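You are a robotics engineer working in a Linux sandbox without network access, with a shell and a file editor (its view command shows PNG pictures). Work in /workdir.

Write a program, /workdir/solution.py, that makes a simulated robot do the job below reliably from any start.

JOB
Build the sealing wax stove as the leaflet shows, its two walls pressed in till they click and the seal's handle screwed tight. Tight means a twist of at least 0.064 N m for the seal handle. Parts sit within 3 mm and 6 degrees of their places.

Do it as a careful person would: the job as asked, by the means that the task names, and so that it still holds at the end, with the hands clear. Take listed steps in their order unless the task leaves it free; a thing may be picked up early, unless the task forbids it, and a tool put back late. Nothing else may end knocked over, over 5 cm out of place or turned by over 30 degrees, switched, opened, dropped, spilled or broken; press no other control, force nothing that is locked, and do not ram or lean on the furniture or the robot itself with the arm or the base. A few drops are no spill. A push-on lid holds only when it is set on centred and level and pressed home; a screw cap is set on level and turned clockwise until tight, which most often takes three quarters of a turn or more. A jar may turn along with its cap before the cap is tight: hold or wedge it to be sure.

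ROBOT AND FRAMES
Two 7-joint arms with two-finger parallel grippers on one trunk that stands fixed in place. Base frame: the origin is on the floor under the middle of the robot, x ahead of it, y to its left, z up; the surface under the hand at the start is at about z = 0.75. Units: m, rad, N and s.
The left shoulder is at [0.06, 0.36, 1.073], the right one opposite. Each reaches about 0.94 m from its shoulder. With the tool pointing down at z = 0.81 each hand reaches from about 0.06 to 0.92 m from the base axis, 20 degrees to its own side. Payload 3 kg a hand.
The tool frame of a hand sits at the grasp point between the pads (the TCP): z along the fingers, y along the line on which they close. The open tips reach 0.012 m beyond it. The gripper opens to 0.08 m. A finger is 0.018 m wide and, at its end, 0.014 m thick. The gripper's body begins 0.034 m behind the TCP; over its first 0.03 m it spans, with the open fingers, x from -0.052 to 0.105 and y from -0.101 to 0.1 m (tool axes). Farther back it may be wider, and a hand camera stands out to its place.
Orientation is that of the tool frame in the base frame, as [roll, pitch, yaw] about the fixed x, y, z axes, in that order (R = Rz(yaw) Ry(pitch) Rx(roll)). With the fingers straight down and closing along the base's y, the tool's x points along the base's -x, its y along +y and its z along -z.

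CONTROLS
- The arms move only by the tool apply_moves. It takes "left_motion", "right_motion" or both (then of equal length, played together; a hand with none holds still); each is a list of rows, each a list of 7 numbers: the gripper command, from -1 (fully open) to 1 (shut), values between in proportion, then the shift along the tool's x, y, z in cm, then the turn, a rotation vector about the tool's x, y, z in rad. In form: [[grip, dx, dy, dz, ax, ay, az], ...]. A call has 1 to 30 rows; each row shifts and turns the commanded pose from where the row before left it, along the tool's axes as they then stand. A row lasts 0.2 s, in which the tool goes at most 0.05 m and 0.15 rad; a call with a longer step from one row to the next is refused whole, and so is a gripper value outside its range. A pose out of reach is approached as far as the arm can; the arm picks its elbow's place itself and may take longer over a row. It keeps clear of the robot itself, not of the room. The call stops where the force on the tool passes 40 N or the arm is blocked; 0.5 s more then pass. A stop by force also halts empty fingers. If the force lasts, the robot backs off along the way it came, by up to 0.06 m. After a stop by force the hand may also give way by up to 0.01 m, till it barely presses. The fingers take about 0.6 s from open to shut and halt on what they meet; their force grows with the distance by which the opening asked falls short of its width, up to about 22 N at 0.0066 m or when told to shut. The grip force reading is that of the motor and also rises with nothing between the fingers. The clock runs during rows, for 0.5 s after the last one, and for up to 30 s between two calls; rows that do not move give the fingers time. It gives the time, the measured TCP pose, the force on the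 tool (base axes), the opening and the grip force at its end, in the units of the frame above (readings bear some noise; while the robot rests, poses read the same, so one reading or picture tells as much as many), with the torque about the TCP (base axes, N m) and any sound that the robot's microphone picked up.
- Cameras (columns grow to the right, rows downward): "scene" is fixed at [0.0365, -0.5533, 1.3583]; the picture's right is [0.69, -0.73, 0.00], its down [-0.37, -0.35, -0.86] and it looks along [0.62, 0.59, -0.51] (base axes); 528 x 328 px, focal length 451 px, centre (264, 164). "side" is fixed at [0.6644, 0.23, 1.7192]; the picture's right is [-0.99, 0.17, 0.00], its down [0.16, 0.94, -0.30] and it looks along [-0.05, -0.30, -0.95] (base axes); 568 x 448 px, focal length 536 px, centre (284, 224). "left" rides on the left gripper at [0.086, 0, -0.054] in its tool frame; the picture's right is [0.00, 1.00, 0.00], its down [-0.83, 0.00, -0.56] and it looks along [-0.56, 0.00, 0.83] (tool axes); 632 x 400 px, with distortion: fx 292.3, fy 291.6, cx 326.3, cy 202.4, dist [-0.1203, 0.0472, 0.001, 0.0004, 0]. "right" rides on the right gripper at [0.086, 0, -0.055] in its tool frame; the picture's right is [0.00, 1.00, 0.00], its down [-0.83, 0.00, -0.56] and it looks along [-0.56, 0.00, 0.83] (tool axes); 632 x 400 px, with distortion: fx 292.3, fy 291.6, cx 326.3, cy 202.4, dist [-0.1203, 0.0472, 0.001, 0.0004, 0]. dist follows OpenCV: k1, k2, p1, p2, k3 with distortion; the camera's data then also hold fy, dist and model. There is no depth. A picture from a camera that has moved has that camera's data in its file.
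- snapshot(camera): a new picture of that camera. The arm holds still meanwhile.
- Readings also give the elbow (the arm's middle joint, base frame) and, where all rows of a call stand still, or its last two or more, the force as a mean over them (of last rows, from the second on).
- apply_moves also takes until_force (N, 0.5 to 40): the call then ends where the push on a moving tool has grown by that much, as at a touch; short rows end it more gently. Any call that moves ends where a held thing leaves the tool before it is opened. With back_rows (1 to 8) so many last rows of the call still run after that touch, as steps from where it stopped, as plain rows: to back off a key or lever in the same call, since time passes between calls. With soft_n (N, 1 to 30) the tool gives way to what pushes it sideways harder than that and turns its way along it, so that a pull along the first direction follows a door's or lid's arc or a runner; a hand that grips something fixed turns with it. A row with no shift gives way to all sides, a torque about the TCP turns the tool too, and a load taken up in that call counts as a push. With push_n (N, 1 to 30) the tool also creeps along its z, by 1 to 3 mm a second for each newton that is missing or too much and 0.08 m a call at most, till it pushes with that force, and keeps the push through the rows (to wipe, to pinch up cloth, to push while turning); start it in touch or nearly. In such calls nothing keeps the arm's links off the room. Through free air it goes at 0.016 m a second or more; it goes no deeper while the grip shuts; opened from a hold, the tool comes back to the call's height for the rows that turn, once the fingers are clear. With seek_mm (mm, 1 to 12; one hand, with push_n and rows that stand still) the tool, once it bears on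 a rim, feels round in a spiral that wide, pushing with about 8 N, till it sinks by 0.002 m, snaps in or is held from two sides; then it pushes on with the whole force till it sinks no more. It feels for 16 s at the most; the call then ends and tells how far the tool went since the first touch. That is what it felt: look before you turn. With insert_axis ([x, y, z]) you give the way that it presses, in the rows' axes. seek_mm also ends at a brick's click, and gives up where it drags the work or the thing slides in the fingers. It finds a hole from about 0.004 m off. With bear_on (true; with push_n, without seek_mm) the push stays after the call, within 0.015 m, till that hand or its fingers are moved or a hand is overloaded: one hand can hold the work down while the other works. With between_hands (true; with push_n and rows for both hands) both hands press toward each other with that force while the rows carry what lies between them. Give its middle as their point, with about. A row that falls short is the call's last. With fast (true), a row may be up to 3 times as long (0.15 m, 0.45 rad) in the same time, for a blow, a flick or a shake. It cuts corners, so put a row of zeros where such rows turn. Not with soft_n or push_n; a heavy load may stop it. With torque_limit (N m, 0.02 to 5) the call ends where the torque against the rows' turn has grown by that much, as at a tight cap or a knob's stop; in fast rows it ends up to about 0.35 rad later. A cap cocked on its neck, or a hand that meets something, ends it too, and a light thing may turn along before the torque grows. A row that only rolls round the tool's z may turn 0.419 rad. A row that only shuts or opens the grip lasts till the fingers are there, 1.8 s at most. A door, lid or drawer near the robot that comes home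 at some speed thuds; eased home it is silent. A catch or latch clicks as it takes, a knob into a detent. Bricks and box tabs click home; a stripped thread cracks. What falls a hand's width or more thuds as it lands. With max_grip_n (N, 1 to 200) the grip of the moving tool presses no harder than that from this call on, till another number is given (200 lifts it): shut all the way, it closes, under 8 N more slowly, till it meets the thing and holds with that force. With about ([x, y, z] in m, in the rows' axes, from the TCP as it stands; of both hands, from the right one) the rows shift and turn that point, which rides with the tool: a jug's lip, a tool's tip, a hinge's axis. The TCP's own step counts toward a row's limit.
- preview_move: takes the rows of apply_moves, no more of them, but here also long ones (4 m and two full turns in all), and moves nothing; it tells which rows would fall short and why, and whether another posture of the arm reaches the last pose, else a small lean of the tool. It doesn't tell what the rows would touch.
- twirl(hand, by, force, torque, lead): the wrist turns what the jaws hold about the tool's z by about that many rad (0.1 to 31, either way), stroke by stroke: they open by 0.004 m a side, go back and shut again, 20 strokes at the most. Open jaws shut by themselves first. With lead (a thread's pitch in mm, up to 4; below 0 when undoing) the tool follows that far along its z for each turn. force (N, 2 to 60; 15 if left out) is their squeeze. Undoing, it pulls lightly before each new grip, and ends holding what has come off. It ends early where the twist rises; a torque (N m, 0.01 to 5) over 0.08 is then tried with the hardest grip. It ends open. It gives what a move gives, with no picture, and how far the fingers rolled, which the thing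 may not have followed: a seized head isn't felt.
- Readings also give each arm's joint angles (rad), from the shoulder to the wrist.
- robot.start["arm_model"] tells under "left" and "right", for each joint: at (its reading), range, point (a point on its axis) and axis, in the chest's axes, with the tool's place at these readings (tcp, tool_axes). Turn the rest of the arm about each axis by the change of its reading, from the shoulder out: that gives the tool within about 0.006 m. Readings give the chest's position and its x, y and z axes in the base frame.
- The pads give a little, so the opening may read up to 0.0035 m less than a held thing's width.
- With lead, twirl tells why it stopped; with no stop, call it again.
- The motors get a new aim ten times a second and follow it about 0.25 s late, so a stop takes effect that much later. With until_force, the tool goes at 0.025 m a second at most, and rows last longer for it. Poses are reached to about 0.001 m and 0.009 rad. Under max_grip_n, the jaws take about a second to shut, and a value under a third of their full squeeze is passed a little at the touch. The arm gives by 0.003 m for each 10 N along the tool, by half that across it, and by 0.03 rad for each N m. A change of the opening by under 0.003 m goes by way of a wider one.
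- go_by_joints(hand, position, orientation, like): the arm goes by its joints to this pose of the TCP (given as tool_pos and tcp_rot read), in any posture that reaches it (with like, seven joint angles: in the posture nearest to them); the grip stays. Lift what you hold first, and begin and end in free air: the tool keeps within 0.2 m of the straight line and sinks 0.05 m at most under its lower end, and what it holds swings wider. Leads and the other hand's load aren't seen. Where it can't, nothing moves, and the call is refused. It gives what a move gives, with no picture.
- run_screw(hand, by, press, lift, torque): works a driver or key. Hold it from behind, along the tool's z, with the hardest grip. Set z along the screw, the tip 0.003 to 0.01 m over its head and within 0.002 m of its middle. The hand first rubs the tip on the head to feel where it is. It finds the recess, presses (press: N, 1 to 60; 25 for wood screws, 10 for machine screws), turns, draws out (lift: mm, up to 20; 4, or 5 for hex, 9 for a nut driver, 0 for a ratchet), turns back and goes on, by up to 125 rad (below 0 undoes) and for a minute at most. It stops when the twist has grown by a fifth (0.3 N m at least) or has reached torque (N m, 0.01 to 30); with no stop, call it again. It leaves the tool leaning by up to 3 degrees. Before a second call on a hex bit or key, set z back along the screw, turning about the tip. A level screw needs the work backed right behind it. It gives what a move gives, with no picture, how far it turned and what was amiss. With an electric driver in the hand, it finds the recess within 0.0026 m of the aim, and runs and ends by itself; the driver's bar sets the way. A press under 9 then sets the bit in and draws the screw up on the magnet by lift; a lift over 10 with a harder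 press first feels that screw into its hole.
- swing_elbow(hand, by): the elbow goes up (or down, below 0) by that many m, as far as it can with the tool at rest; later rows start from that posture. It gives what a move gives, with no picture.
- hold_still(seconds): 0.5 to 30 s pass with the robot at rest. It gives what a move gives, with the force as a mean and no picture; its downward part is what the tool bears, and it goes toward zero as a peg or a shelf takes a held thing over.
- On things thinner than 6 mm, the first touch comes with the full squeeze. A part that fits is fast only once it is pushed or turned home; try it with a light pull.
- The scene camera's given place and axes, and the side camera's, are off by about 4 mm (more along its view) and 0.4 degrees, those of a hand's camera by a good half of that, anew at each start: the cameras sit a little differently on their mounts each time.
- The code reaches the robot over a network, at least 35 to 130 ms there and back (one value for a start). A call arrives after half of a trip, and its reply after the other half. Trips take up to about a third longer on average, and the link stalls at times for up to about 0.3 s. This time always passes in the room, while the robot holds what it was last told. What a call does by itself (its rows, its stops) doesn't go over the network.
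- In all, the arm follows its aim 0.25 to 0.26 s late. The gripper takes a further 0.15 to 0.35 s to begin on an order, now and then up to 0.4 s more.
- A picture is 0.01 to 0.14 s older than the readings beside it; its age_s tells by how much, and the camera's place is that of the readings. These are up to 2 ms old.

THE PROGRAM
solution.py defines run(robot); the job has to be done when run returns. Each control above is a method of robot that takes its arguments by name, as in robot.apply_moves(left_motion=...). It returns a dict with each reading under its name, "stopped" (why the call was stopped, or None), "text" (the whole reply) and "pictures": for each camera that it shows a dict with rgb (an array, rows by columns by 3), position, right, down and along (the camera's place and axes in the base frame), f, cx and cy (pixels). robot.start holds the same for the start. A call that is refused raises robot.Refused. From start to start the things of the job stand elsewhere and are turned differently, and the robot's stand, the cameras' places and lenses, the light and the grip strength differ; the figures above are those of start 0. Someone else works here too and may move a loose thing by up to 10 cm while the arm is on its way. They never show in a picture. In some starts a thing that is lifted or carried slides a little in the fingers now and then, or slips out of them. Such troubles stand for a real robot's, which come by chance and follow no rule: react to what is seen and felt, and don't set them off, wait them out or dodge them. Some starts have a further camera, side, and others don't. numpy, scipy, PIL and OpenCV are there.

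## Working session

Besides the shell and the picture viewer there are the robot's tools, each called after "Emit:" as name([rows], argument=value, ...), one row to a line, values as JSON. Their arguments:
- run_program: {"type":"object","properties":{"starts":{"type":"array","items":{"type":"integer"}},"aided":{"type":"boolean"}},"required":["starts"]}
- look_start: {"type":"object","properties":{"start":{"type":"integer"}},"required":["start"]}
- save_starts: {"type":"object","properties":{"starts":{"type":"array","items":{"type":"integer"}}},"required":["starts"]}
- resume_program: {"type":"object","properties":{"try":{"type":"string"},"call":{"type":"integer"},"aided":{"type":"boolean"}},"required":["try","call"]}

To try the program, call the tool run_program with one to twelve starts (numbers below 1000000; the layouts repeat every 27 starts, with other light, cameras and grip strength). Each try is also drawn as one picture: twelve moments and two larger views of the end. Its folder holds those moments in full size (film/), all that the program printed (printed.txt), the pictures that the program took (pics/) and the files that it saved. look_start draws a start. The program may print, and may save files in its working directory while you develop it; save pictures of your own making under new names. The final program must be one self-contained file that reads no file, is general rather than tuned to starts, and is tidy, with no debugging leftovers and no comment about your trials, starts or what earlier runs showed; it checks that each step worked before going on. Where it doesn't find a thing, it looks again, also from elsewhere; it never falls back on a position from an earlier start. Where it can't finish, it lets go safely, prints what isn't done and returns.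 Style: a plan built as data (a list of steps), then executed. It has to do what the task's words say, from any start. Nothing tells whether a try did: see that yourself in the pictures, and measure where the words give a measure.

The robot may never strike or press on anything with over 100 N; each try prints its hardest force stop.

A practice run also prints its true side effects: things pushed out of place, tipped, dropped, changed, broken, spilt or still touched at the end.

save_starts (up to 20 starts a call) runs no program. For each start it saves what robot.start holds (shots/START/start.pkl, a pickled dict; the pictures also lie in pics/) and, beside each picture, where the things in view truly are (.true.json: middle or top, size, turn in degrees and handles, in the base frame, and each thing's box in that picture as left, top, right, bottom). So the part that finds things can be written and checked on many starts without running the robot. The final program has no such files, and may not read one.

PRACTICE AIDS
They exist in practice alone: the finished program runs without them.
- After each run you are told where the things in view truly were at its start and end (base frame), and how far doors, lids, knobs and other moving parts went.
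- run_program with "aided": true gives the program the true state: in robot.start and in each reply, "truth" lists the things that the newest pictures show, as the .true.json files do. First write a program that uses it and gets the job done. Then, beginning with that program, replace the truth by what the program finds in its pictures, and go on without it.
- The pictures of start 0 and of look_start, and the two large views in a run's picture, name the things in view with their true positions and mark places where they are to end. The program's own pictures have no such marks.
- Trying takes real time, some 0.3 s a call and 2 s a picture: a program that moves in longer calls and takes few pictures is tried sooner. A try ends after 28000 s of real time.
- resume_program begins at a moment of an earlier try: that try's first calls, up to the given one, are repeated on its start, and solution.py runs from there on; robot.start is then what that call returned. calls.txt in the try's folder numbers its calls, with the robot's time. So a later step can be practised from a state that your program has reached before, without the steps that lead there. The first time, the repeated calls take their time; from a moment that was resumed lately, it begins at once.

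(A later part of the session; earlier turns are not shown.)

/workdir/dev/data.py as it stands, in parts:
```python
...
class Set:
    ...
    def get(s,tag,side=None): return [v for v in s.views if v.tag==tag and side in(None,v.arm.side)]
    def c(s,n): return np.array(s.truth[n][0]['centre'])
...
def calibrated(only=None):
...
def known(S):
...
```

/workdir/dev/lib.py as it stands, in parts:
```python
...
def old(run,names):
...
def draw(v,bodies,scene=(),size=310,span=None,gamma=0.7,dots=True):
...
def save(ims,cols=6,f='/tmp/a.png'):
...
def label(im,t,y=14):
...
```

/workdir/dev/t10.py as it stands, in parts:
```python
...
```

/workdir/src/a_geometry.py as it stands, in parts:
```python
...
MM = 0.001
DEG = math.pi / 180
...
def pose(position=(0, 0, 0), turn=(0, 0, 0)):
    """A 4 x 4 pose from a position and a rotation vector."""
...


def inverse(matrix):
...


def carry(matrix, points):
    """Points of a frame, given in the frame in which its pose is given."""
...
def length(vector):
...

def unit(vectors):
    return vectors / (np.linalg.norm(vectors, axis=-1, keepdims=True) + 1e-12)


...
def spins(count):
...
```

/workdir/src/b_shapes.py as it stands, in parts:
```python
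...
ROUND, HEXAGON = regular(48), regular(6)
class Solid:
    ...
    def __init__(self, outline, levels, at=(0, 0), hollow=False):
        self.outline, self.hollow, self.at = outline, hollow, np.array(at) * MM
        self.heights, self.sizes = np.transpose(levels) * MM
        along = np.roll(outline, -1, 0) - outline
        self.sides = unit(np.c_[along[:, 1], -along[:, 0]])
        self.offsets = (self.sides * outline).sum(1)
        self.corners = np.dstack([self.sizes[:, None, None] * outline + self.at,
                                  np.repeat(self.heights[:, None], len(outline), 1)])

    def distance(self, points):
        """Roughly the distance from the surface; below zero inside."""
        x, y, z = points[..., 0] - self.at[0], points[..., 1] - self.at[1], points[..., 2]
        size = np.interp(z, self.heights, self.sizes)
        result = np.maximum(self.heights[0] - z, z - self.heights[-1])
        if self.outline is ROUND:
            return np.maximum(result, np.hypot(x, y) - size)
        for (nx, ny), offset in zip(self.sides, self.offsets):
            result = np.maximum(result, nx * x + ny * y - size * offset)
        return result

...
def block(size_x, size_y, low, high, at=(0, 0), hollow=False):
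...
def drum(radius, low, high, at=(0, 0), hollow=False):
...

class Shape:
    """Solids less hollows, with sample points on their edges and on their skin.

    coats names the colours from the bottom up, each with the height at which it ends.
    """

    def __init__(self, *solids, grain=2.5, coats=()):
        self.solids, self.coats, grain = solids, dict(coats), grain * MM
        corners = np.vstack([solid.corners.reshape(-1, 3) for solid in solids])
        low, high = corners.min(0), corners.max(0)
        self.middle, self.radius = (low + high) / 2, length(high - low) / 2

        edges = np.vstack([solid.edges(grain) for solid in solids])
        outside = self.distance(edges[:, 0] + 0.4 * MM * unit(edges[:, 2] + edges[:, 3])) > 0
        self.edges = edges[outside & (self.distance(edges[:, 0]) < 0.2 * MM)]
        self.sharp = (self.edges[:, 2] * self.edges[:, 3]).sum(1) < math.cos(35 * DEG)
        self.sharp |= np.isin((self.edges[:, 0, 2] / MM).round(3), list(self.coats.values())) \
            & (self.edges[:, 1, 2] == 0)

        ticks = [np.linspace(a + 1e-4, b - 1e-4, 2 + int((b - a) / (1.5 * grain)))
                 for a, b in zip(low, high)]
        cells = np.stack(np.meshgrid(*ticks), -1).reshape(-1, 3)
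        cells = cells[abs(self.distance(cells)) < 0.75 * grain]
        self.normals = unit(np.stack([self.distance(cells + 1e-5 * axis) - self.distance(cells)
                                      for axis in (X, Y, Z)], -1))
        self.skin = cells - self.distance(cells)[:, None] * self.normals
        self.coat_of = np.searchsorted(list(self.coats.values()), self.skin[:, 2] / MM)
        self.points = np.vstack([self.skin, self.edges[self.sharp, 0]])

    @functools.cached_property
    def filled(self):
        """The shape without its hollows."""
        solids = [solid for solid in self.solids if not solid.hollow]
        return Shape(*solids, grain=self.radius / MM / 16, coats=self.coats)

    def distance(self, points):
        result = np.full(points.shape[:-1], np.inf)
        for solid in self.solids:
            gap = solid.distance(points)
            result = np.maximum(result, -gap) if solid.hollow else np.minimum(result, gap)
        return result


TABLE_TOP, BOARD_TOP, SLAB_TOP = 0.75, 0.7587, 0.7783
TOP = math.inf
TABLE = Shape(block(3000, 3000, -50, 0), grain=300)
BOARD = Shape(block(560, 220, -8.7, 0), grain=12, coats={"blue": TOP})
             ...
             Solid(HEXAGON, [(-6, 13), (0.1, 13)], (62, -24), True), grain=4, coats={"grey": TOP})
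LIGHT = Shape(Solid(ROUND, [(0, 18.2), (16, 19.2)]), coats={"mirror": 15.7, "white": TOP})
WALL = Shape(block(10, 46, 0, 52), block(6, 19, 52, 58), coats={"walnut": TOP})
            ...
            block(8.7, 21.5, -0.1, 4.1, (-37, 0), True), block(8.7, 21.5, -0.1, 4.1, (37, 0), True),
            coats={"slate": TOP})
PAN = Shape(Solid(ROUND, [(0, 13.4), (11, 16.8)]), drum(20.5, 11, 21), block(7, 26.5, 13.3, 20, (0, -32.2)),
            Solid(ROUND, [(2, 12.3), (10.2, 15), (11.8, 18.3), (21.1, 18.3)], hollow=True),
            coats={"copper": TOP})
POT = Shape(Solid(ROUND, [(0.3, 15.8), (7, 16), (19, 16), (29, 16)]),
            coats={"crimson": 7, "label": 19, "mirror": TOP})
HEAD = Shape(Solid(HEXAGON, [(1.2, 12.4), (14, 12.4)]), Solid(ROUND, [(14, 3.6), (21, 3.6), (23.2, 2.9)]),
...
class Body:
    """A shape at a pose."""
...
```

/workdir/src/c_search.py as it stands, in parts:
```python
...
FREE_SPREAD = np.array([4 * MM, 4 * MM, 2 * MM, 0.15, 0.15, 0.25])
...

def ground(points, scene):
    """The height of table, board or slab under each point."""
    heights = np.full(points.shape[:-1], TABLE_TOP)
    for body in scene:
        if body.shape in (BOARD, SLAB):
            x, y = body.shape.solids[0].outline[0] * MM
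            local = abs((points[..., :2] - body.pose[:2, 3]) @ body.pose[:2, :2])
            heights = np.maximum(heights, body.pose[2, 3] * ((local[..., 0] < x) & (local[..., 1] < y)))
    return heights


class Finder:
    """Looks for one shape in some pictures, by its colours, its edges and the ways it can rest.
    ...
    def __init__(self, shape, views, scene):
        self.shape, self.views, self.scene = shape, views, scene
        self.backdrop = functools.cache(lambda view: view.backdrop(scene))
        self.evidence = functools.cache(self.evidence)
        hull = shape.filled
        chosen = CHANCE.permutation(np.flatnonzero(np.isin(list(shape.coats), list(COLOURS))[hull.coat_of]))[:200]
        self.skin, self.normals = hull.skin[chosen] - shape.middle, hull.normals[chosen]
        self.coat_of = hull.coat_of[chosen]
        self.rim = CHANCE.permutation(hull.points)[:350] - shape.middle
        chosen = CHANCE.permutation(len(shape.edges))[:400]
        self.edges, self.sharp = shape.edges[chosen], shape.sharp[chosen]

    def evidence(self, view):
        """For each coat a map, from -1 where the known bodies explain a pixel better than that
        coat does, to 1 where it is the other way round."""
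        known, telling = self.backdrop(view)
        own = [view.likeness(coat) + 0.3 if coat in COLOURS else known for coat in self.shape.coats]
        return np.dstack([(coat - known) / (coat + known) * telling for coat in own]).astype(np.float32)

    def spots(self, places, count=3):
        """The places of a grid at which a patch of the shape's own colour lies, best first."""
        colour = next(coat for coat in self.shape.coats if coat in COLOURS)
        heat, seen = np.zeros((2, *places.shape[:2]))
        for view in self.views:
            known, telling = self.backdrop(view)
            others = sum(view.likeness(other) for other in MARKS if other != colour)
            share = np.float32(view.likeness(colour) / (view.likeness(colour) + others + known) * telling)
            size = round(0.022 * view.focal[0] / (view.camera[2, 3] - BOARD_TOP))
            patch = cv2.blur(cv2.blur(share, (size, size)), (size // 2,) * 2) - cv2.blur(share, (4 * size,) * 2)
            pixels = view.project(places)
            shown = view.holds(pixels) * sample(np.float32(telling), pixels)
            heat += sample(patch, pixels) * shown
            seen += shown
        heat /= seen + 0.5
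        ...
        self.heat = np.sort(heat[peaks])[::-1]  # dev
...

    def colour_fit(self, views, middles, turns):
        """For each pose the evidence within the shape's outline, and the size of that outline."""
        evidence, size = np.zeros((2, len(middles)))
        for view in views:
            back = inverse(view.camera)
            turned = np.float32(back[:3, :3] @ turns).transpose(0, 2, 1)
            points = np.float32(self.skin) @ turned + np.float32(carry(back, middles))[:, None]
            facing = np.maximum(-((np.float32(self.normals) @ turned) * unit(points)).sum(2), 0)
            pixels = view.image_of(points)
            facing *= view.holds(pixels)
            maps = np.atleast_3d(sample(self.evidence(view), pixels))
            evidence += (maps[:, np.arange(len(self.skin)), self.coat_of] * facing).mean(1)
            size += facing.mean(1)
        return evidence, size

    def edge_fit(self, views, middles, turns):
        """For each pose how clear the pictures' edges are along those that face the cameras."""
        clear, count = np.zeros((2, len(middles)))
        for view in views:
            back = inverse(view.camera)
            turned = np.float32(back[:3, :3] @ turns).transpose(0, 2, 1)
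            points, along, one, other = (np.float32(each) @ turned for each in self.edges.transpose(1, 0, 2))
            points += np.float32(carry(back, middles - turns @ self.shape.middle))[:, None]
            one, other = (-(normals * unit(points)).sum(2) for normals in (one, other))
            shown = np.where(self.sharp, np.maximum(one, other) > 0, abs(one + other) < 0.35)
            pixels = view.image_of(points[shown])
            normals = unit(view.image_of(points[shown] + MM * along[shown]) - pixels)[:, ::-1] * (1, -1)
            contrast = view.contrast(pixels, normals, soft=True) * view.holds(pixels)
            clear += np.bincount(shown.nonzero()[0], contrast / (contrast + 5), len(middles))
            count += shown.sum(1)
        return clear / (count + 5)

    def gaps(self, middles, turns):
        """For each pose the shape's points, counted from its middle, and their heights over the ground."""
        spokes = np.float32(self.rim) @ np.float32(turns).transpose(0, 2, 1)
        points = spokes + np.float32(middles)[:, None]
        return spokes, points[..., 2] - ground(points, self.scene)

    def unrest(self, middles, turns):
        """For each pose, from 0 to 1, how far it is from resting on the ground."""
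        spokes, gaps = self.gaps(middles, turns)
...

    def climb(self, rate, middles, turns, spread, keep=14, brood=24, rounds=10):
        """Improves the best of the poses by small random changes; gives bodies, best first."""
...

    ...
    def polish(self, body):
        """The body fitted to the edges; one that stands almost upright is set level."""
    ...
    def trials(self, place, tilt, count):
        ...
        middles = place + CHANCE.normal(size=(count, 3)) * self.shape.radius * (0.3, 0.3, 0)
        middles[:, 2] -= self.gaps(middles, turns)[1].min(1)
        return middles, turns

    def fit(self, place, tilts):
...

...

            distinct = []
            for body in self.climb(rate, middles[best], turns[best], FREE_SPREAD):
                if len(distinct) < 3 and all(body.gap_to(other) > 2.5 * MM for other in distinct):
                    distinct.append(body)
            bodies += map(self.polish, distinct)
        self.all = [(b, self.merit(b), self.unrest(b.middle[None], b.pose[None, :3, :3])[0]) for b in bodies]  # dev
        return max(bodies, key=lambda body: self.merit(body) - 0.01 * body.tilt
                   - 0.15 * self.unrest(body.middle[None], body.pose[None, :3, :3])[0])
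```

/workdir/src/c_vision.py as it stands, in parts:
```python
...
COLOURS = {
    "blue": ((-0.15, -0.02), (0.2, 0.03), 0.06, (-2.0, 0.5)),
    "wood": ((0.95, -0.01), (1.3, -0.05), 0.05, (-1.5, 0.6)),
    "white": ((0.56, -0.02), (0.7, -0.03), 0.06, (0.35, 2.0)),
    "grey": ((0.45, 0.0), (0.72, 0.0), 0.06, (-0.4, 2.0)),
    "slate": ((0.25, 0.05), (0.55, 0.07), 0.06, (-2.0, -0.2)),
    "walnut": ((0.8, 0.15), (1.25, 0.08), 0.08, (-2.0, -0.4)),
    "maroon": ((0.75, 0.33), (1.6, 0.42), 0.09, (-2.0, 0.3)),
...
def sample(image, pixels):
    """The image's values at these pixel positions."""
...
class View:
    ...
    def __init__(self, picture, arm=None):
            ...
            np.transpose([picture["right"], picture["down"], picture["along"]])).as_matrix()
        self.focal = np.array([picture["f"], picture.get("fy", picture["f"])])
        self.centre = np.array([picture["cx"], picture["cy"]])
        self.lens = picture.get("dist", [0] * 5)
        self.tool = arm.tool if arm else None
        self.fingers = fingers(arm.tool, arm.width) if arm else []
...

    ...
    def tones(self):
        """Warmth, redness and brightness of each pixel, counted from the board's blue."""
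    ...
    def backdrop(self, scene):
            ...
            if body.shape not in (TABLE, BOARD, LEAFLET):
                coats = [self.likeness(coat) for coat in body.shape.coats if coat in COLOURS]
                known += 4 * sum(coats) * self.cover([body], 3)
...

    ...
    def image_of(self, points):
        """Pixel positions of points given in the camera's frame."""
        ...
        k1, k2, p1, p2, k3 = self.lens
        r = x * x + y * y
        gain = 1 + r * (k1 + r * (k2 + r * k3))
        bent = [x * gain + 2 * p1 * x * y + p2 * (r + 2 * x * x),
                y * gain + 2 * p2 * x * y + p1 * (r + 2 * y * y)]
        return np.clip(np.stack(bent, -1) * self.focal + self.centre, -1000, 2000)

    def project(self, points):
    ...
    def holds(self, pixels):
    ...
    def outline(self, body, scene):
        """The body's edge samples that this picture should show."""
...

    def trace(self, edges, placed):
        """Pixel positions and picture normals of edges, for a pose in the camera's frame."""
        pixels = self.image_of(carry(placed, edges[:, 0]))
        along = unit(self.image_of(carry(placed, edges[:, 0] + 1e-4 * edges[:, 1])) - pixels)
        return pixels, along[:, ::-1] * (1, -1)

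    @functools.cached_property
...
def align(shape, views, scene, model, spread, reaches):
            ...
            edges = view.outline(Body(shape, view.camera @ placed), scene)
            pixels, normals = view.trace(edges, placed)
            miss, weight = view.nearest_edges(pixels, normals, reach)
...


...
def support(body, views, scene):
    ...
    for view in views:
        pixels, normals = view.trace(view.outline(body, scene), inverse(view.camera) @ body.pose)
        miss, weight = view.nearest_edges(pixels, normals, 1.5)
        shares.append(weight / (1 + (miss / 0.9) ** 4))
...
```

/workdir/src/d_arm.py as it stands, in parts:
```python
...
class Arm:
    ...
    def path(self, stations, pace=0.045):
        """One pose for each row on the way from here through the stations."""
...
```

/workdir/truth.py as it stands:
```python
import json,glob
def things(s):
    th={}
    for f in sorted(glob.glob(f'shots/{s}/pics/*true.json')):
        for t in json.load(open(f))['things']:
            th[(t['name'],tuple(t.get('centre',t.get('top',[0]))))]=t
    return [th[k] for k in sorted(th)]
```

View /tmp/a.png

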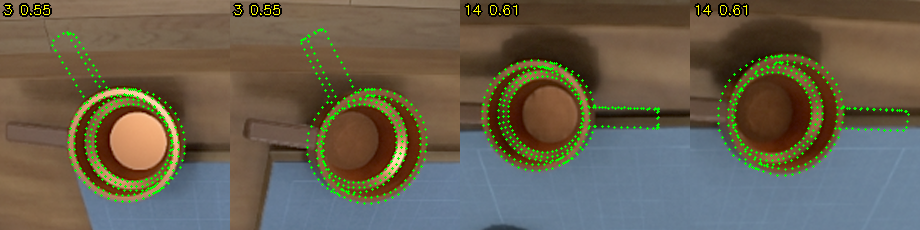

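```bash
cd /workdir && python3 - <<'E'
s=open('src/b_shapes.py').read()
a=s.index('class Shape:'); b=s.index('    def distance(self, points):\n        result = np.full(points.shape[:-1], np.inf)')
s=s[:a]+'''class Shape:
    """Solids less hollows, with sample points on their edges and on their skin.

    Its colour is that of the coat, except within the solids named as patches.
    """

    def __init__(self, *solids, grain=2.5, coat=None, **patches):
        self.solids, self.coats, self.patches, grain = solids, [coat, *patches], patches, grain * MM
        corners = np.vstack([solid.corners.reshape(-1, 3) for solid in solids])
        low, high = corners.min(0), corners.max(0)
        self.middle, self.radius = (low + high) / 2, length(high - low) / 2

        edges = np.vstack([solid.edges(grain) for solid in solids])
        outside = self.distance(edges[:, 0] + 0.4 * MM * unit(edges[:, 2] + edges[:, 3])) > 0
        self.edges = edges[outside & (self.distance(edges[:, 0]) < 0.2 * MM)]
        self.sharp = ((self.edges[:, 2] * self.edges[:, 3]).sum(1) < math.cos(35 * DEG)) \\
            | (self.coat_at(self.edges[:, 0] + 1e-5 * Z) != self.coat_at(self.edges[:, 0] - 1e-5 * Z))

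        ticks = [np.linspace(a + 1e-4, b - 1e-4, 2 + int((b - a) / (1.5 * grain)))
                 for a, b in zip(low, high)]
        cells = np.stack(np.meshgrid(*ticks), -1).reshape(-1, 3)
        cells = cells[abs(self.distance(cells)) < 0.75 * grain]
        normals = unit(np.stack([self.distance(cells + 1e-5 * axis) - self.distance(cells)
                                 for axis in (X, Y, Z)], -1))
        skin = cells - self.distance(cells)[:, None] * normals
        outer = self.distance(skin + 0.5 * MM * normals) > 0
        self.skin, self.normals = skin[outer], normals[outer]
        self.points = np.vstack([self.skin, self.edges[self.sharp, 0]])

    @functools.cached_property
    def filled(self):
        """The shape without its hollows."""
        return Shape(*[solid for solid in self.solids if not solid.hollow], grain=self.radius / MM / 16)

    def coat_at(self, points):
        """The index of the colour at each point."""
        result = np.zeros(len(points), int)
        for index, patch in enumerate(self.patches.values(), 1):
            result[patch.distance(points) <= 0] = index
        return result

'''+s[b:]
s=s.replace('TOP = math.inf\n','')
import re
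s=re.sub(r'coats=\{"(\w+)": TOP\}',r'coat="\1"',s)
s=s.replace('coats={"mirror": 15.7, "white": TOP}','white=drum(20, 15.7, 17)')
s=s.replace('coats={"crimson": 7, "label": 19, "mirror": TOP}','crimson=drum(17, 0, 7), label=drum(17, 7, 19)')
s=s.replace('coat="copper"','coat="copper", walnut=block(9, 27, 12, 21, (0, -34.2))')
open('src/b_shapes.py','w').write(s)
s=open('src/c_vision.py').read()
s=s.replace('(1.25, 0.08), 0.08, (-2.0, -0.4))','(1.2, 0.1), 0.07, (-2.0, -0.2))').replace('if coat in COLOURS]','if coat]')
open('src/c_vision.py','w').write(s)
s=open('src/c_search.py').read()
s=s.replace('''np.flatnonzero(np.isin(list(shape.coats), list(COLOURS))[hull.coat_of]))[:200]''','''np.flatnonzero([shape.coats[k] is not None for k in shape.coat_at(hull.skin)]))[:200]''')
s=s.replace("self.coat_of = hull.coat_of[chosen]","self.coat_of = shape.coat_at(hull.skin[chosen])")
s=s.replace("if coat in COLOURS else known","if coat else known").replace("next(coat for coat in self.shape.coats if coat in COLOURS)","next(filter(None, self.shape.coats))")
s=s.replace('''            distinct = []
            for body in self.climb(rate, middles[best], turns[best], FREE_SPREAD):
''','''            climbed = self.climb(rate, middles[best], turns[best], FREE_SPREAD)
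            if self.shape is PAN:
                spun = climbed[0].pose @ np.array(spins(90))
                climbed = self.climb(rate, spun[:, :3] @ [*self.shape.middle, 1], spun[:, :3, :3], FREE_SPREAD / 3)
            distinct = []
            for body in climbed:
''')
s=s.replace('''            bodies += map(self.polish, distinct)
''','''            bodies += map(self.polish, distinct)
            if max(map(self.merit, bodies)) > 0.58:
                break
''')
open('src/c_search.py','w').write(s)
E
cd dev && python3 -m cProfile -s tottime t10.py head,pot,pan 3 14 | head -30
```

```text
 3|head 0.70 d2 T0/0 u0.3 (0.00)|pot 0.45 d1 T158/22 BAD u0.0 (0.32)|pan 0.66 d2 T25/24 u0.4 (0.00) 17s
14|head 0.63 d1 T0/0 u0.1 (0.00)|pot 0.69 d1 T0/0 u0.0 (0.00)|pan 0.62 d1 T28/28 u0.0 (0.00) 12s
         1048765 function calls (1033984 primitive calls) in 34.314 seconds

   Ordered by: internal time

   ncalls  tottime  percall  cumtime  percall filename:lineno(function)
    29559    6.263    0.000    6.263    0.000 {method 'reduce' of 'numpy.ufunc' objects}
     2650    3.379    0.001    3.986    0.002 c_vision.py:95(image_of)
      156    3.231    0.021    5.681    0.036 c_search.py:111(unrest)
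      110    2.742    0.025   12.330    0.112 c_search.py:88(edge_fit)
      164    1.845    0.011    2.027    0.012 c_search.py:18(ground)
     1100    1.503    0.001    1.503    0.001 c_search.py:94(<genexpr>)
    13250    1.217    0.000    4.221    0.000 a_geometry.py:64(unit)
      190    1.206    0.006    6.427    0.034 c_search.py:73(colour_fit)
      164    0.734    0.004    2.762    0.017 c_search.py:105(gaps)
    21100    0.683    0.000    3.135    0.000 _linalg.py:2623(norm)
      874    0.665    0.001    0.665    0.001 {remap}
      470    0.650    0.001    2.198    0.005 c_vision.py:114(hidden)
     2229    0.607    0.000    0.768    0.000 b_shapes.py:27(distance)
      494    0.529    0.001    1.049    0.002 c_vision.py:153(contrast)
    10921    0.495    0.000    0.495    0.000 a_geometry.py:40(carry)
     1070    0.381    0.000    0.381    0.000 c_vision.py:109(holds)
       56    0.354    0.006    0.812    0.015 c_vision.py:59(likeness)
       53    0.337    0.006    3.061    0.058 c_vision.py:34(__init__)
     2772    0.335    0.000    0.345    0.000 shape_base.py:380(stack)
      159    0.309    0.002    0.528    0.003 c_vision.py:46(<genexpr>)
       77    0.305    0.004    0.305    0.004 {GaussianBlur}
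      249    0.301    0.001    0.301    0.001 {method 'nonzero' of 'numpy.ndarray' objects}
      233    0.282    0.001    0.282    0.001 {method 'partition' of 'numpy.ndarray' objects}
```

```bash
cd /workdir && python3 - <<'E'
s=open('src/a_geometry.py').read()
s=s.replace('''    return vectors / (np.linalg.norm(vectors, axis=-1, keepdims=True) + 1e-12)
''','''    return vectors / (np.sqrt(dot(vectors, vectors))[..., None] + 1e-12)
''').replace('''def unit(vectors):''','''def dot(a, b):
    return a[..., 0] * b[..., 0] + a[..., 1] * b[..., 1] + a[..., 2] * b[..., 2]


def unit(vectors):''')
open('src/a_geometry.py','w').write(s)
s=open('src/b_shapes.py').read()
s=s.replace('''        self.sides = unit(np.c_[along[:, 1], -along[:, 0]])''','''        self.sides = along[:, ::-1] * (1, -1) / np.hypot(*along.T)[:, None]''')
s=s.replace('label=drum(17, 7, 19)','label=drum(17, 7, 19), tin=drum(17, 28.7, 30)')
open('src/b_shapes.py','w').write(s)
s=open('src/c_vision.py').read()
s=s.replace('''        self.focal = np.array([picture["f"], picture.get("fy", picture["f"])])
        self.centre = np.array([picture["cx"], picture["cy"]])
        self.lens = picture.get("dist", [0] * 5)
''','''        self.focal = float(picture["f"]), float(picture.get("fy", picture["f"]))
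        self.centre = float(picture["cx"]), float(picture["cy"])
        self.lens = [float(term) for term in picture.get("dist", [0] * 5)]
''')
s=s.replace('''        r = x * x + y * y
''','''        r = np.minimum(x * x + y * y, 4)
''')
s=s.replace('''        return np.clip(np.stack(bent, -1) * self.focal + self.centre, -1000, 2000)''','''        return np.stack([f * at + c for f, at, c in zip(self.focal, bent, self.centre)], -1).clip(-1000, 2000)''')
s=s.replace('''    def trace(self, edges, placed):
        """Pixel positions and picture normals of edges, for a pose in the camera's frame."""
        pixels = self.image_of(carry(placed, edges[:, 0]))
        along = unit(self.image_of(carry(placed, edges[:, 0] + 1e-4 * edges[:, 1])) - pixels)
        return pixels, along[:, ::-1] * (1, -1)
''','''    def trace(self, points, directions):
        """Pixel positions and picture normals of edges given in the camera's frame."""
        pixels = self.image_of(points)
        x, y = (self.image_of(points + 0.5 * MM * directions) - pixels).T
        return pixels, np.c_[y, -x] / (np.hypot(x, y)[:, None] + 1e-9)
''')
s=s.replace("view.trace(edges, placed)","view.trace(carry(placed, edges[:, 0]), edges[:, 1] @ placed[:3, :3].T)")
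s=s.replace('''        pixels, normals = view.trace(view.outline(body, scene), inverse(view.camera) @ body.pose)
''','''        edges, placed = view.outline(body, scene), inverse(view.camera) @ body.pose
        pixels, normals = view.trace(carry(placed, edges[:, 0]), edges[:, 1] @ placed[:3, :3].T)
''')
s=s.replace('''    "slate":''','''    "tin": ((0.45, 0.0), (0.72, 0.0), 0.06, (0.0, 2.0)),
    "slate":''')
open('src/c_vision.py','w').write(s)

s=open('src/c_search.py').read()
s=s.replace('''def ground(points, scene):''','''def spread_out(turns, vectors, middles=None):
    """Each vector under each rotation, shifted by that rotation's middle if there is one."""
    result = (np.float32(turns).reshape(-1, 3) @ np.float32(vectors).T).reshape(len(turns), 3, -1)
    return (result if middles is None else result + np.float32(middles)[..., None]).transpose(0, 2, 1)


def ground(points, scene):''')
s=s.replace('''            x, y = body.shape.solids[0].outline[0] * MM
            local = abs((points[..., :2] - body.pose[:2, 3]) @ body.pose[:2, :2])
            heights = np.maximum(heights, body.pose[2, 3] * ((local[..., 0] < x) & (local[..., 1] < y)))
''','''            half, back = body.shape.solids[0].outline[0] * MM, np.float32(inverse(body.pose))
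            x, y = (abs(dot(points, row) + row[3]) for row in back[:2])
            heights[(x < half[0]) & (y < half[1]) & (heights < body.pose[2, 3])] = body.pose[2, 3]
''').replace("np.full(points.shape[:-1], TABLE_TOP)","np.full(points.shape[:-1], TABLE_TOP, np.float32)")
a=s.index("    def colour_fit"); b=s.index("    def climb")
s=s[:a]+'''    def colour_fit(self, views, middles, turns):
        """For each pose the evidence within the shape's outline, and the size of that outline."""
        evidence, size = np.zeros((2, len(middles)))
        for view in views:
            back = inverse(view.camera)
            turned = back[:3, :3] @ turns
            points = spread_out(turned, self.skin, carry(back, middles))
            pixels = view.image_of(points)
            facing = np.maximum(-dot(spread_out(turned, self.normals), unit(points)), 0) * view.holds(pixels)
            maps = np.atleast_3d(sample(self.evidence(view), pixels))
            evidence += (maps[:, np.arange(len(self.skin)), self.coat_of] * facing).mean(1)
            size += facing.mean(1)
        return evidence, size

    def edge_fit(self, views, middles, turns):
        """For each pose how clear the pictures' edges are along those that face the cameras."""
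        clear, count = np.zeros((2, len(middles)))
        for view in views:
            back = inverse(view.camera)
            turned = back[:3, :3] @ turns
            points = spread_out(turned, self.edges[:, 0] - self.shape.middle, carry(back, middles))
            sight = -unit(points)
            one, other = (dot(spread_out(turned, self.edges[:, k]), sight) for k in (2, 3))
            shown = np.where(self.sharp, np.maximum(one, other) > 0, abs(one + other) < 0.35)
            pixels, normals = view.trace(points[shown], spread_out(turned, self.edges[:, 1])[shown])
            contrast = view.contrast(pixels, normals, soft=True) * view.holds(pixels)
            clear += np.bincount(shown.nonzero()[0], contrast / (contrast + 5), len(middles))
            count += shown.sum(1)
        return clear / (count + 5)

    def gaps(self, middles, turns):
        """For each pose the heights of the shape's points over the ground."""
        points = spread_out(turns, self.rim, middles)
        return points[..., 2] - ground(points, self.scene)

    def unrest(self, middles, turns):
        """For each pose, from 0 to 1, how far it is from resting on the ground."""
        gaps = self.gaps(middles, turns)
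        lowest = np.argsort(gaps, axis=1)[:, :70]
        gaps, spokes = np.take_along_axis(gaps, lowest, 1), self.rim[lowest] @ turns.transpose(0, 2, 1)
        props = ROUND[::6] @ spokes[..., :2].transpose(0, 2, 1) > -1.5 * MM
        rocking = np.where(props, gaps[:, None], gaps[:, None, -1:]).min(2).max(1)
        return 1 - np.exp(-np.maximum(np.maximum(-gaps[:, 2], 0) + np.maximum(rocking, 0) - MM, 0) / (4 * MM))

'''+s[b:]
s=s.replace("self.gaps(middles, turns)[1].min(1)","self.gaps(middles, turns).min(1)")
s=s.replace('''        return np.dstack([(coat - known) / (coat + known) * telling for coat in own]).astype(np.float32)''','''        least = [0 if coat == "tin" else -1 for coat in self.shape.coats]
        return np.dstack([(coat - known) / (coat + known) * telling for coat in own]).clip(least).astype(np.float32)''')
open('src/c_search.py','w').write(s)
E
cd dev && (timeout 570 python3 t10.py head,pot,pan,light,handle,wall,hob 0 1 3 8 9 10 > /tmp/o1 & timeout 570 python3 t10.py head,pot,pan,light,handle,wall,hob 11 14 18 20 22 23 >/tmp/o2; wait; cat /tmp/o1 /tmp/o2)
```

```text
 0|head 0.63 d1 T29/29 u0.2 (0.00)|pot 0.79 d1 T0/0 u0.0 (0.00)|pan 0.68 d1 T0/0 u0.0 (0.00)|light 0.81 d1 T0/0 u0.0 (0.00)|handle 0.72 d1 T0/0 u0.0 (0.00)|wall 0.57 d1 T0/0 u0.0 (0.36)|hob 0.57 d1 T0/0 u0.8 (0.00) 20s
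 1|head 0.62 d2 T0/0 u0.1 (0.00)|pot 0.82 d2 T0/0 u0.1 (0.45)|pan 0.67 d2 T0/0 u0.0 (0.00)|light 0.71 d1 T13/17 u0.2 (0.50)|handle 0.83 d1 T0/0 u0.0 (0.00)|wall 0.56 d1 T0/0 u0.0 (0.37)|hob 0.60 d0 T0/0 u0.8 (0.00) 19s
 3|head 0.71 d2 T0/0 u0.3 (0.00)|pot 0.79 d1 T22/22 u0.0 (0.00)|pan 0.66 d2 T25/24 u0.5 (0.00)|light 0.75 d2 T0/0 u0.0 (0.00)|handle 0.75 d1 T0/0 u0.0 (0.00)|wall 0.59 d1 T0/0 u0.0 (0.00)|hob 0.41 d8 T0/0 BAD u0.3 (0.00) 15s
 8|head 0.58 d1 T135/135 u0.0 (0.39)|pot 0.63 d1 T91/91 u0.0 (0.34)|pan 0.69 d1 T0/0 u0.0 (0.00)|light 0.84 d1 T0/0 u0.0 (0.00)|handle 0.83 d1 T0/0 u0.0 (0.00)|wall 0.57 d1 T0/0 u0.0 (0.36)|hob 0.49 d1 T0/0 u0.8 (0.00) 22s
 9|head 0.65 d2 T0/0 u0.2 (0.00)|pot 0.77 d1 T17/18 u0.0 (0.00)|pan 0.60 d1 T0/0 u0.0 (0.00)|light 0.83 d1 T0/0 u0.0 (0.00)|handle 0.83 d1 T0/0 u0.0 (0.00)|wall 0.57 d1 T0/0 u0.0 (0.36)|hob 0.54 d1 T0/0 u0.9 (0.00) 18s
10|head 0.60 d1 T0/0 u0.1 (0.00)|pot 0.61 d1 T90/90 u0.0 (0.32)|pan 0.62 d1 T0/0 u0.0 (0.00)|light 0.74 d2 T15/19 u0.1 (0.00)|handle 0.81 d1 T0/0 u0.0 (0.00)|wall 0.56 d1 T0/0 u0.0 (0.42)|hob 0.55 d0 T0/0 u0.8 (0.00) 15s
11|head 0.63 d2 T25/26 u0.0 (0.00)|pot 0.71 d1 T21/21 u0.0 (0.00)|pan 0.66 d2 T0/0 u0.0 (0.00)|light 0.85 d1 T0/0 u0.0 (0.00)|handle 0.75 d2 T0/0 u0.0 (0.00)|wall 0.61 d2 T0/0 u0.0 (0.00)|hob 0.52 d1 T0/0 u0.8 (0.00) 20s
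14|head 0.62 d1 T0/0 u0.1 (0.00)|pot 0.72 d1 T0/0 u0.0 (0.39)|pan 0.58 d25 T28/28 BAD u0.2 (0.00)|light 0.74 d1 T0/0 u0.0 (0.00)|handle 0.78 d1 T0/0 u0.0 (0.00)|wall 0.59 d1 T0/0 u0.0 (0.00)|hob 0.53 d1 T0/0 u0.8 (0.00) 16s
18|head 0.62 d2 T0/0 u0.1 (0.00)|pot 0.61 d1 T90/90 u0.0 (0.38)|pan 0.71 d1 T36/36 u0.1 (0.00)|light 0.83 d1 T0/0 u0.0 (0.00)|handle 0.82 d1 T0/0 u0.0 (0.00)|wall 0.59 d0 T0/0 u0.0 (0.00)|hob 0.58 d1 T0/0 u0.9 (0.00) 17s
20|head 0.63 d2 T0/0 u0.1 (0.00)|pot 0.77 d1 T0/0 u0.0 (0.00)|pan 0.64 d1 T29/29 u0.3 (0.00)|light 0.69 d2 T20/23 u0.3 (0.00)|handle 0.68 d1 T0/0 u0.0 (0.00)|wall 0.59 d1 T0/0 u0.0 (0.00)|hob 0.52 d0 T0/0 u0.9 (0.00) 17s
22|head 0.64 d2 T0/0 u0.2 (0.00)|pot 0.81 d2 T0/0 u0.1 (0.00)|pan 0.71 d2 T0/0 u0.0 (0.00)|light 0.73 d1 T14/18 u0.1 (0.00)|handle 0.78 d1 T0/0 u0.1 (0.00)|wall 0.60 d1 T0/0 u0.0 (0.00)|hob 0.39 d11 T0/0 BAD u0.0 (0.00) 16s
23|head 0.64 d2 T0/0 u0.0 (0.00)|pot 0.79 d1 T0/0 u0.0 (0.00)|pan 0.62 d1 T23/23 u0.1 (0.00)|light 0.80 d1 T0/0 u0.0 (0.00)|handle 0.76 d1 T87/87 u0.0 (0.35)|wall 0.62 d1 T0/0 u0.0 (0.00)|hob 0.53 d1 T0/0 u0.9 (0.00) 18s
```

```bash
cd /workdir/dev && cat > t9.py <<'E'
from data import *
ims=[]
for S in calibrated([3,14,23,18]):
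  F=Finder(PAN,S.get('pan'),known(S))
  for v in S.get('pan'):
    b=Body(PAN,pose(S.c('pan'))@pose(-PAN.middle)); ims.append(draw(v,[b],size=300,dots=False,span=0.11))
    e=F.evidence(v); rgb=v.rgb; v.rgb=((np.dstack([e,0*e[...,0]])+1)*127).astype(np.uint8); ims.append(draw(v,[b],size=300,dots=False,gamma=1,span=0.11))
    t=v.tones; v.rgb=np.clip(np.dstack([(t[0]-0.5)*255,(t[1]+0.15)*600,(t[2]+2)*90]),0,255).astype(np.uint8); ims.append(draw(v,[b],size=300,dots=False,gamma=1,span=0.11))
save(ims,6)
E
python3 t9.py
```

```text
(no output)
```

View /tmp/a.png

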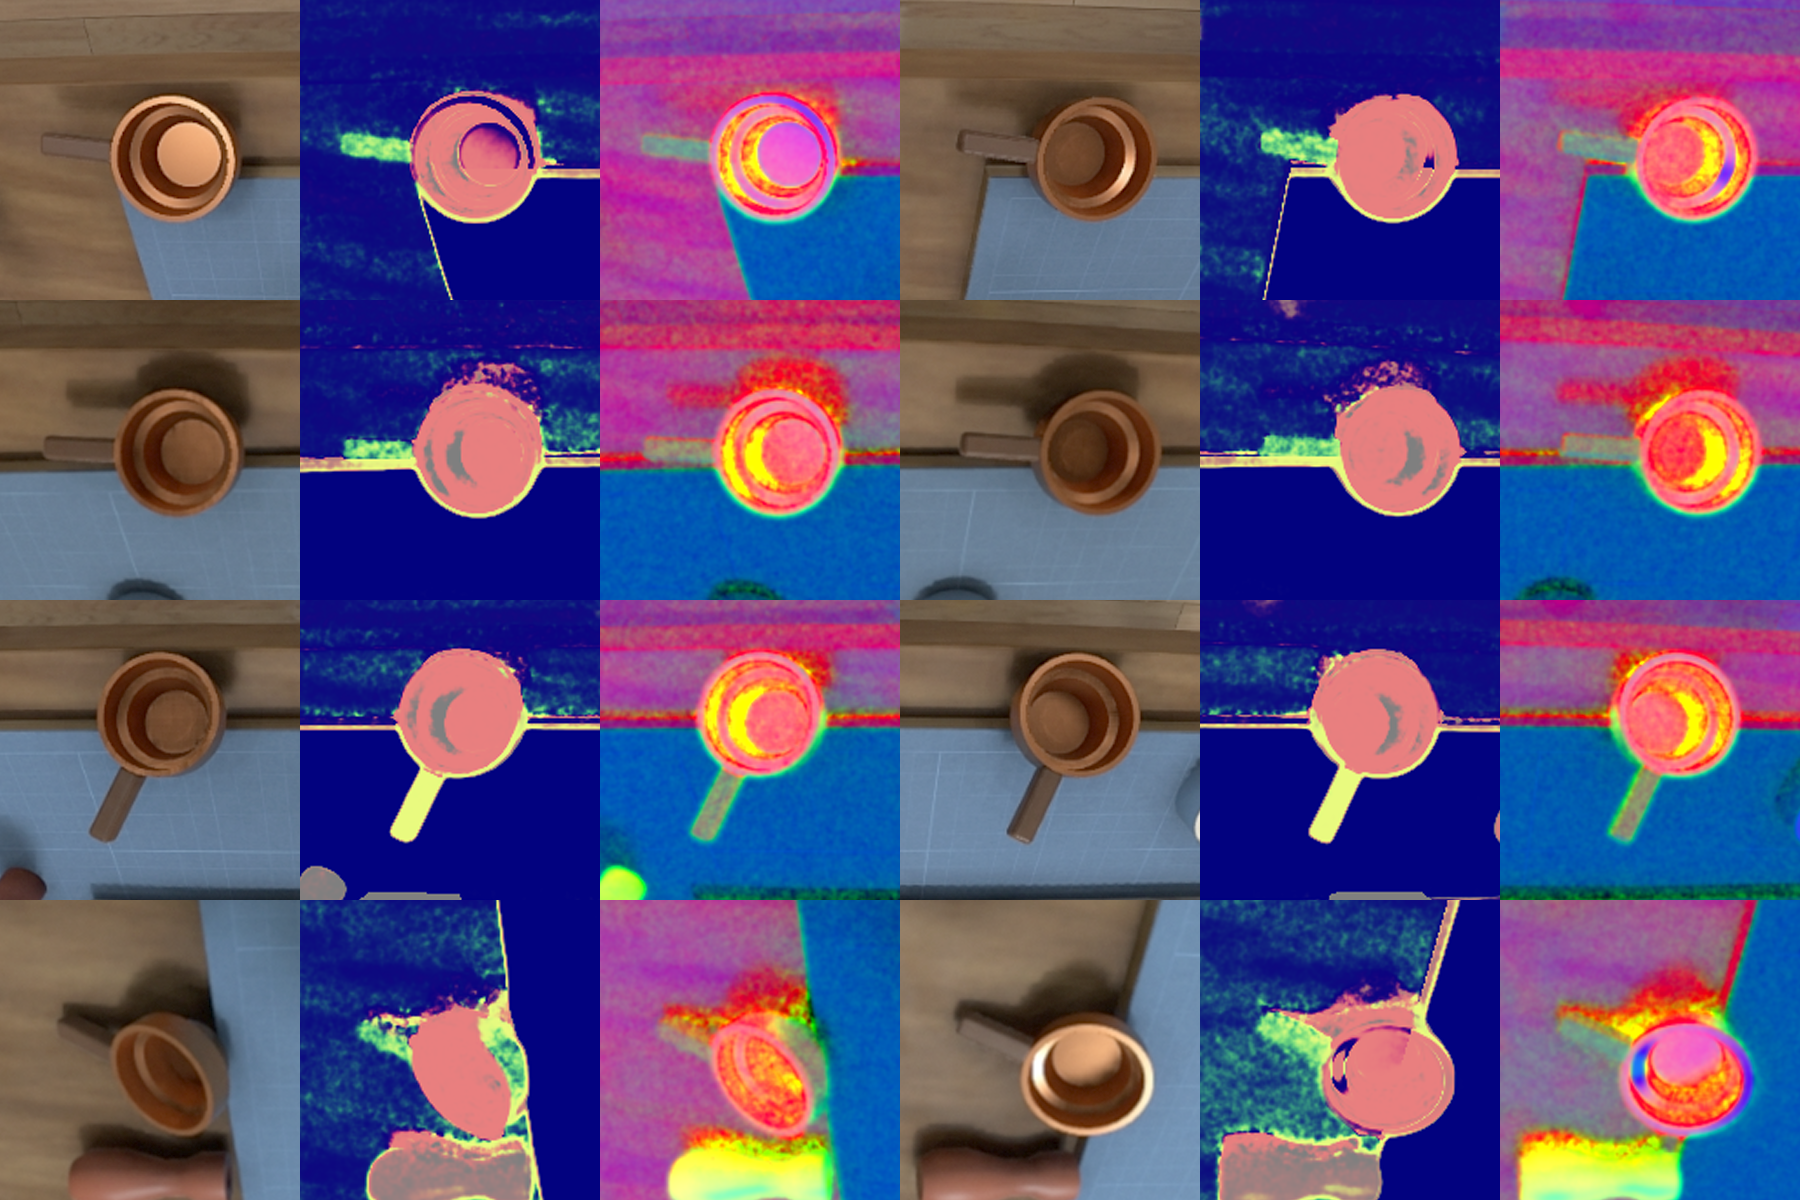

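```bash
cd /workdir/dev && cat > t11.py <<'E'
from data import *
D={}
def add(k,v,P):
    px=v.project(P); px=px[v.holds(px)]
    if len(px): D.setdefault(k,[]).append(sample(np.ascontiguousarray(v.tones.transpose(1,2,0)),px))
for S in calibrated():
    vs=S.get('pan'); F=Finder(PAN,vs,known(S)); t=S.truth['pan'][0]
    if not t['tilt']:
        b=F.polish(Body(PAN,pose(t['centre'],Z*t['yaw']*DEG)@pose(-PAN.middle)))
        for v in vs+S.get('survey','right'): add('grip',v,carry(b.pose,np.random.rand(100,3)*[.003,.018,0]+[-.0015,-.043,.02]))
    for v in S.get('survey','right')[:1]: add('wood',v,carry(S.board.pose,np.random.rand(1500,3)*[0.1,0.2,0]+[0.41,-0.1,-0.0087]))
    for v in S.get('calib')+S.get('hob'):
        add('side',v,carry(S.board.pose,np.random.rand(200,3)*[0.14,0,0.004]+[-0.28,-0.11,-0.007]))
        add('strip',v,carry(S.board.pose,np.random.rand(200,3)*[0.14,0.03,0]+[-0.28,-0.143,-0.0087]))
        add('floor',v,carry(S.board.pose,np.random.rand(200,3)*[0.5,0.03,0]+[-0.28,-0.22,-0.0087]))
    for v in S.get('walls'):
        t=S.truth['wall'][0]; P=pose(t['centre'],Z*t['yaw']*DEG)@pose(-WALL.middle); add('wall',v,carry(P,np.random.rand(200,3)*[0,.035,.03]+[0,-.0175,.017]))
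for k,f in D.items():
    f=np.vstack(f); print(k)
    for lo,hi in[(-3,-1.2),(-1.2,-.8),(-.8,-.4),(-.4,0),(0,2)]:
        g=f[(f[:,2]>lo)&(f[:,2]<=hi)]
        if len(g)>20: print('   lum',lo,hi,len(g),'warm',np.percentile(g[:,0],[3,20,50,80,97]),'red',np.percentile(g[:,1],[3,20,50,80,97]))
E
python3 t11.py
```

```text
grip
   lum -0.8 -0.4 405 warm [0.83 0.93 1.02 1.07 1.12] red [0.05 0.08 0.1  0.12 0.15]
   lum -0.4 0 2295 warm [0.67 0.79 0.84 0.91 0.99] red [0.08 0.1  0.11 0.12 0.14]
wood
   lum -0.8 -0.4 1425 warm [1.14 1.18 1.21 1.24 1.28] red [-0.06 -0.04 -0.02 -0.    0.02]
   lum -0.4 0 16575 warm [1.13 1.17 1.19 1.23 1.26] red [-0.07 -0.05 -0.03 -0.01  0.01]
floor
   lum -0.8 -0.4 40 warm [0.55 0.56 0.58 0.58 0.7 ] red [-0.01  0.    0.01  0.02  0.03]
   lum -0.4 0 187 warm [0.56 0.94 1.   1.05 1.08] red [-0.07 -0.05 -0.03 -0.01  0.01]
   lum 0 2 1713 warm [0.68 0.94 0.99 1.03 1.06] red [-0.08 -0.06 -0.04 -0.02 -0.  ]
side
   lum -3 -1.2 187 warm [1.24 1.29 1.32 1.36 1.4 ] red [-0.16 -0.13 -0.11 -0.08 -0.03]
   lum -1.2 -0.8 1608 warm [1.12 1.18 1.24 1.3  1.36] red [-0.17 -0.13 -0.1  -0.08 -0.04]
   lum -0.8 -0.4 2213 warm [0.4  0.68 0.98 1.14 1.25] red [-0.13 -0.09 -0.05  0.02  0.1 ]
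   lum -0.4 0 2752 warm [0.07 0.18 0.32 0.55 1.02] red [-0.07  0.02  0.06  0.09  0.11]
   lum 0 2 2869 warm [-0.02 -0.01  0.01  0.09  0.16] red [-0.01  0.    0.01  0.03  0.05]
strip
   lum -1.2 -0.8 385 warm [1.1  1.2  1.26 1.33 1.39] red [-0.12 -0.09 -0.06 -0.02  0.02]
   lum -0.8 -0.4 3559 warm [1.07 1.18 1.22 1.26 1.31] red [-0.11 -0.08 -0.05 -0.02  0.01]
   lum -0.4 0 4866 warm [0.83 1.15 1.19 1.23 1.28] red [-0.09 -0.06 -0.04 -0.02  0.05]
   lum 0 2 522 warm [0.02 0.42 0.72 1.02 1.2 ] red [-0.07 -0.05 -0.01  0.02  0.09]
wall
   lum -3 -1.2 69 warm [0.95 1.   1.07 1.24 1.39] red [-0.    0.06  0.09  0.13  0.15]
   lum -1.2 -0.8 1946 warm [0.85 0.95 1.01 1.09 1.17] red [0.05 0.09 0.13 0.17 0.2 ]
   lum -0.8 -0.4 2528 warm [0.74 0.85 1.04 1.11 1.16] red [0.07 0.1  0.13 0.16 0.2 ]
   lum -0.4 0 255 warm [0.81 0.85 0.9  0.98 1.07] red [0.08 0.09 0.1  0.11 0.12]
```

```bash
cd /workdir && python3 -c "
from truth import things
import numpy as np
out=[]
for s in range(27):
    th=things(s); b=[t for t in th if t['name'].startswith('blue')][0]; a=np.radians(b['yaw']); R=np.array([[np.cos(a),np.sin(a)],[-np.sin(a),np.cos(a)]])
    o=[]
    for n in ['hob plate','side wall','wax stove leaflet']:
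        for t in sorted([t for t in th if t['name']==n],key=lambda t:-t['centre'][1]): o+=[*(R@(np.array(t['centre'][:2])-b['centre'][:2])*1000),t['yaw']-b['yaw']]
    out.append(o)
out=np.array(out); np.set_printoptions(precision=0,suppress=True,linewidth=200); print(out.min(0)); print(out.max(0)); print(out[:,9:].T)
"; ls runs/008_start25/*.pkl; cd dev; python3 - <<'E'
from lib import *
import os
names=sorted([os.path.basename(f)[:-4] for f in glob.glob('/workdir/runs/008_start25/*.pkl')],key=lambda n:os.path.getmtime(f'/workdir/runs/008_start25/{n}.pkl'))
vs=old('008_start25',names)
save([label((255*(v.rgb/255.)**.7).astype(np.uint8),n) for v,n in zip(vs,names)][-9:],3)
E
```

```text
runs/008_start25/hob_after.pkl
runs/008_start25/hob_at.pkl
runs/008_start25/hob_in.pkl
runs/008_start25/hob_over.pkl
runs/008_start25/hob_pre.pkl
runs/008_start25/hob_shut.pkl
runs/008_start25/hob_up.pkl
runs/008_start25/light_after.pkl
runs/008_start25/light_at.pkl
runs/008_start25/light_in.pkl
runs/008_start25/light_over.pkl
runs/008_start25/light_pre.pkl
runs/008_start25/light_shut.pkl
runs/008_start25/light_up.pkl
runs/008_start25/wall0_after.pkl
runs/008_start25/wall0_at.pkl
runs/008_start25/wall0_in.pkl
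runs/008_start25/wall0_over.pkl
runs/008_start25/wall0_pre.pkl
runs/008_start25/wall0_pressed.pkl
runs/008_start25/wall0_shut.pkl
runs/008_start25/wall0_up.pkl
runs/008_start25/wall1_after.pkl
runs/008_start25/wall1_at.pkl
runs/008_start25/wall1_in.pkl
runs/008_start25/wall1_over.pkl
runs/008_start25/wall1_pre.pkl
runs/008_start25/wall1_pressed.pkl
runs/008_start25/wall1_shut.pkl
runs/008_start25/wall1_up.pklTraceback (most recent call last):
  File "<string>", line 11, in <module>
    out=np.array(out); np.set_printoptions(precision=0,suppress=True,linewidth=200); print(out.min(0)); print(out.max(0)); print(out[:,9:].T)
ValueError: setting an array element with a sequence. The requested array has an inhomogeneous shape after 1 dimensions. The detected shape was (27,) + inhomogeneous part.
```

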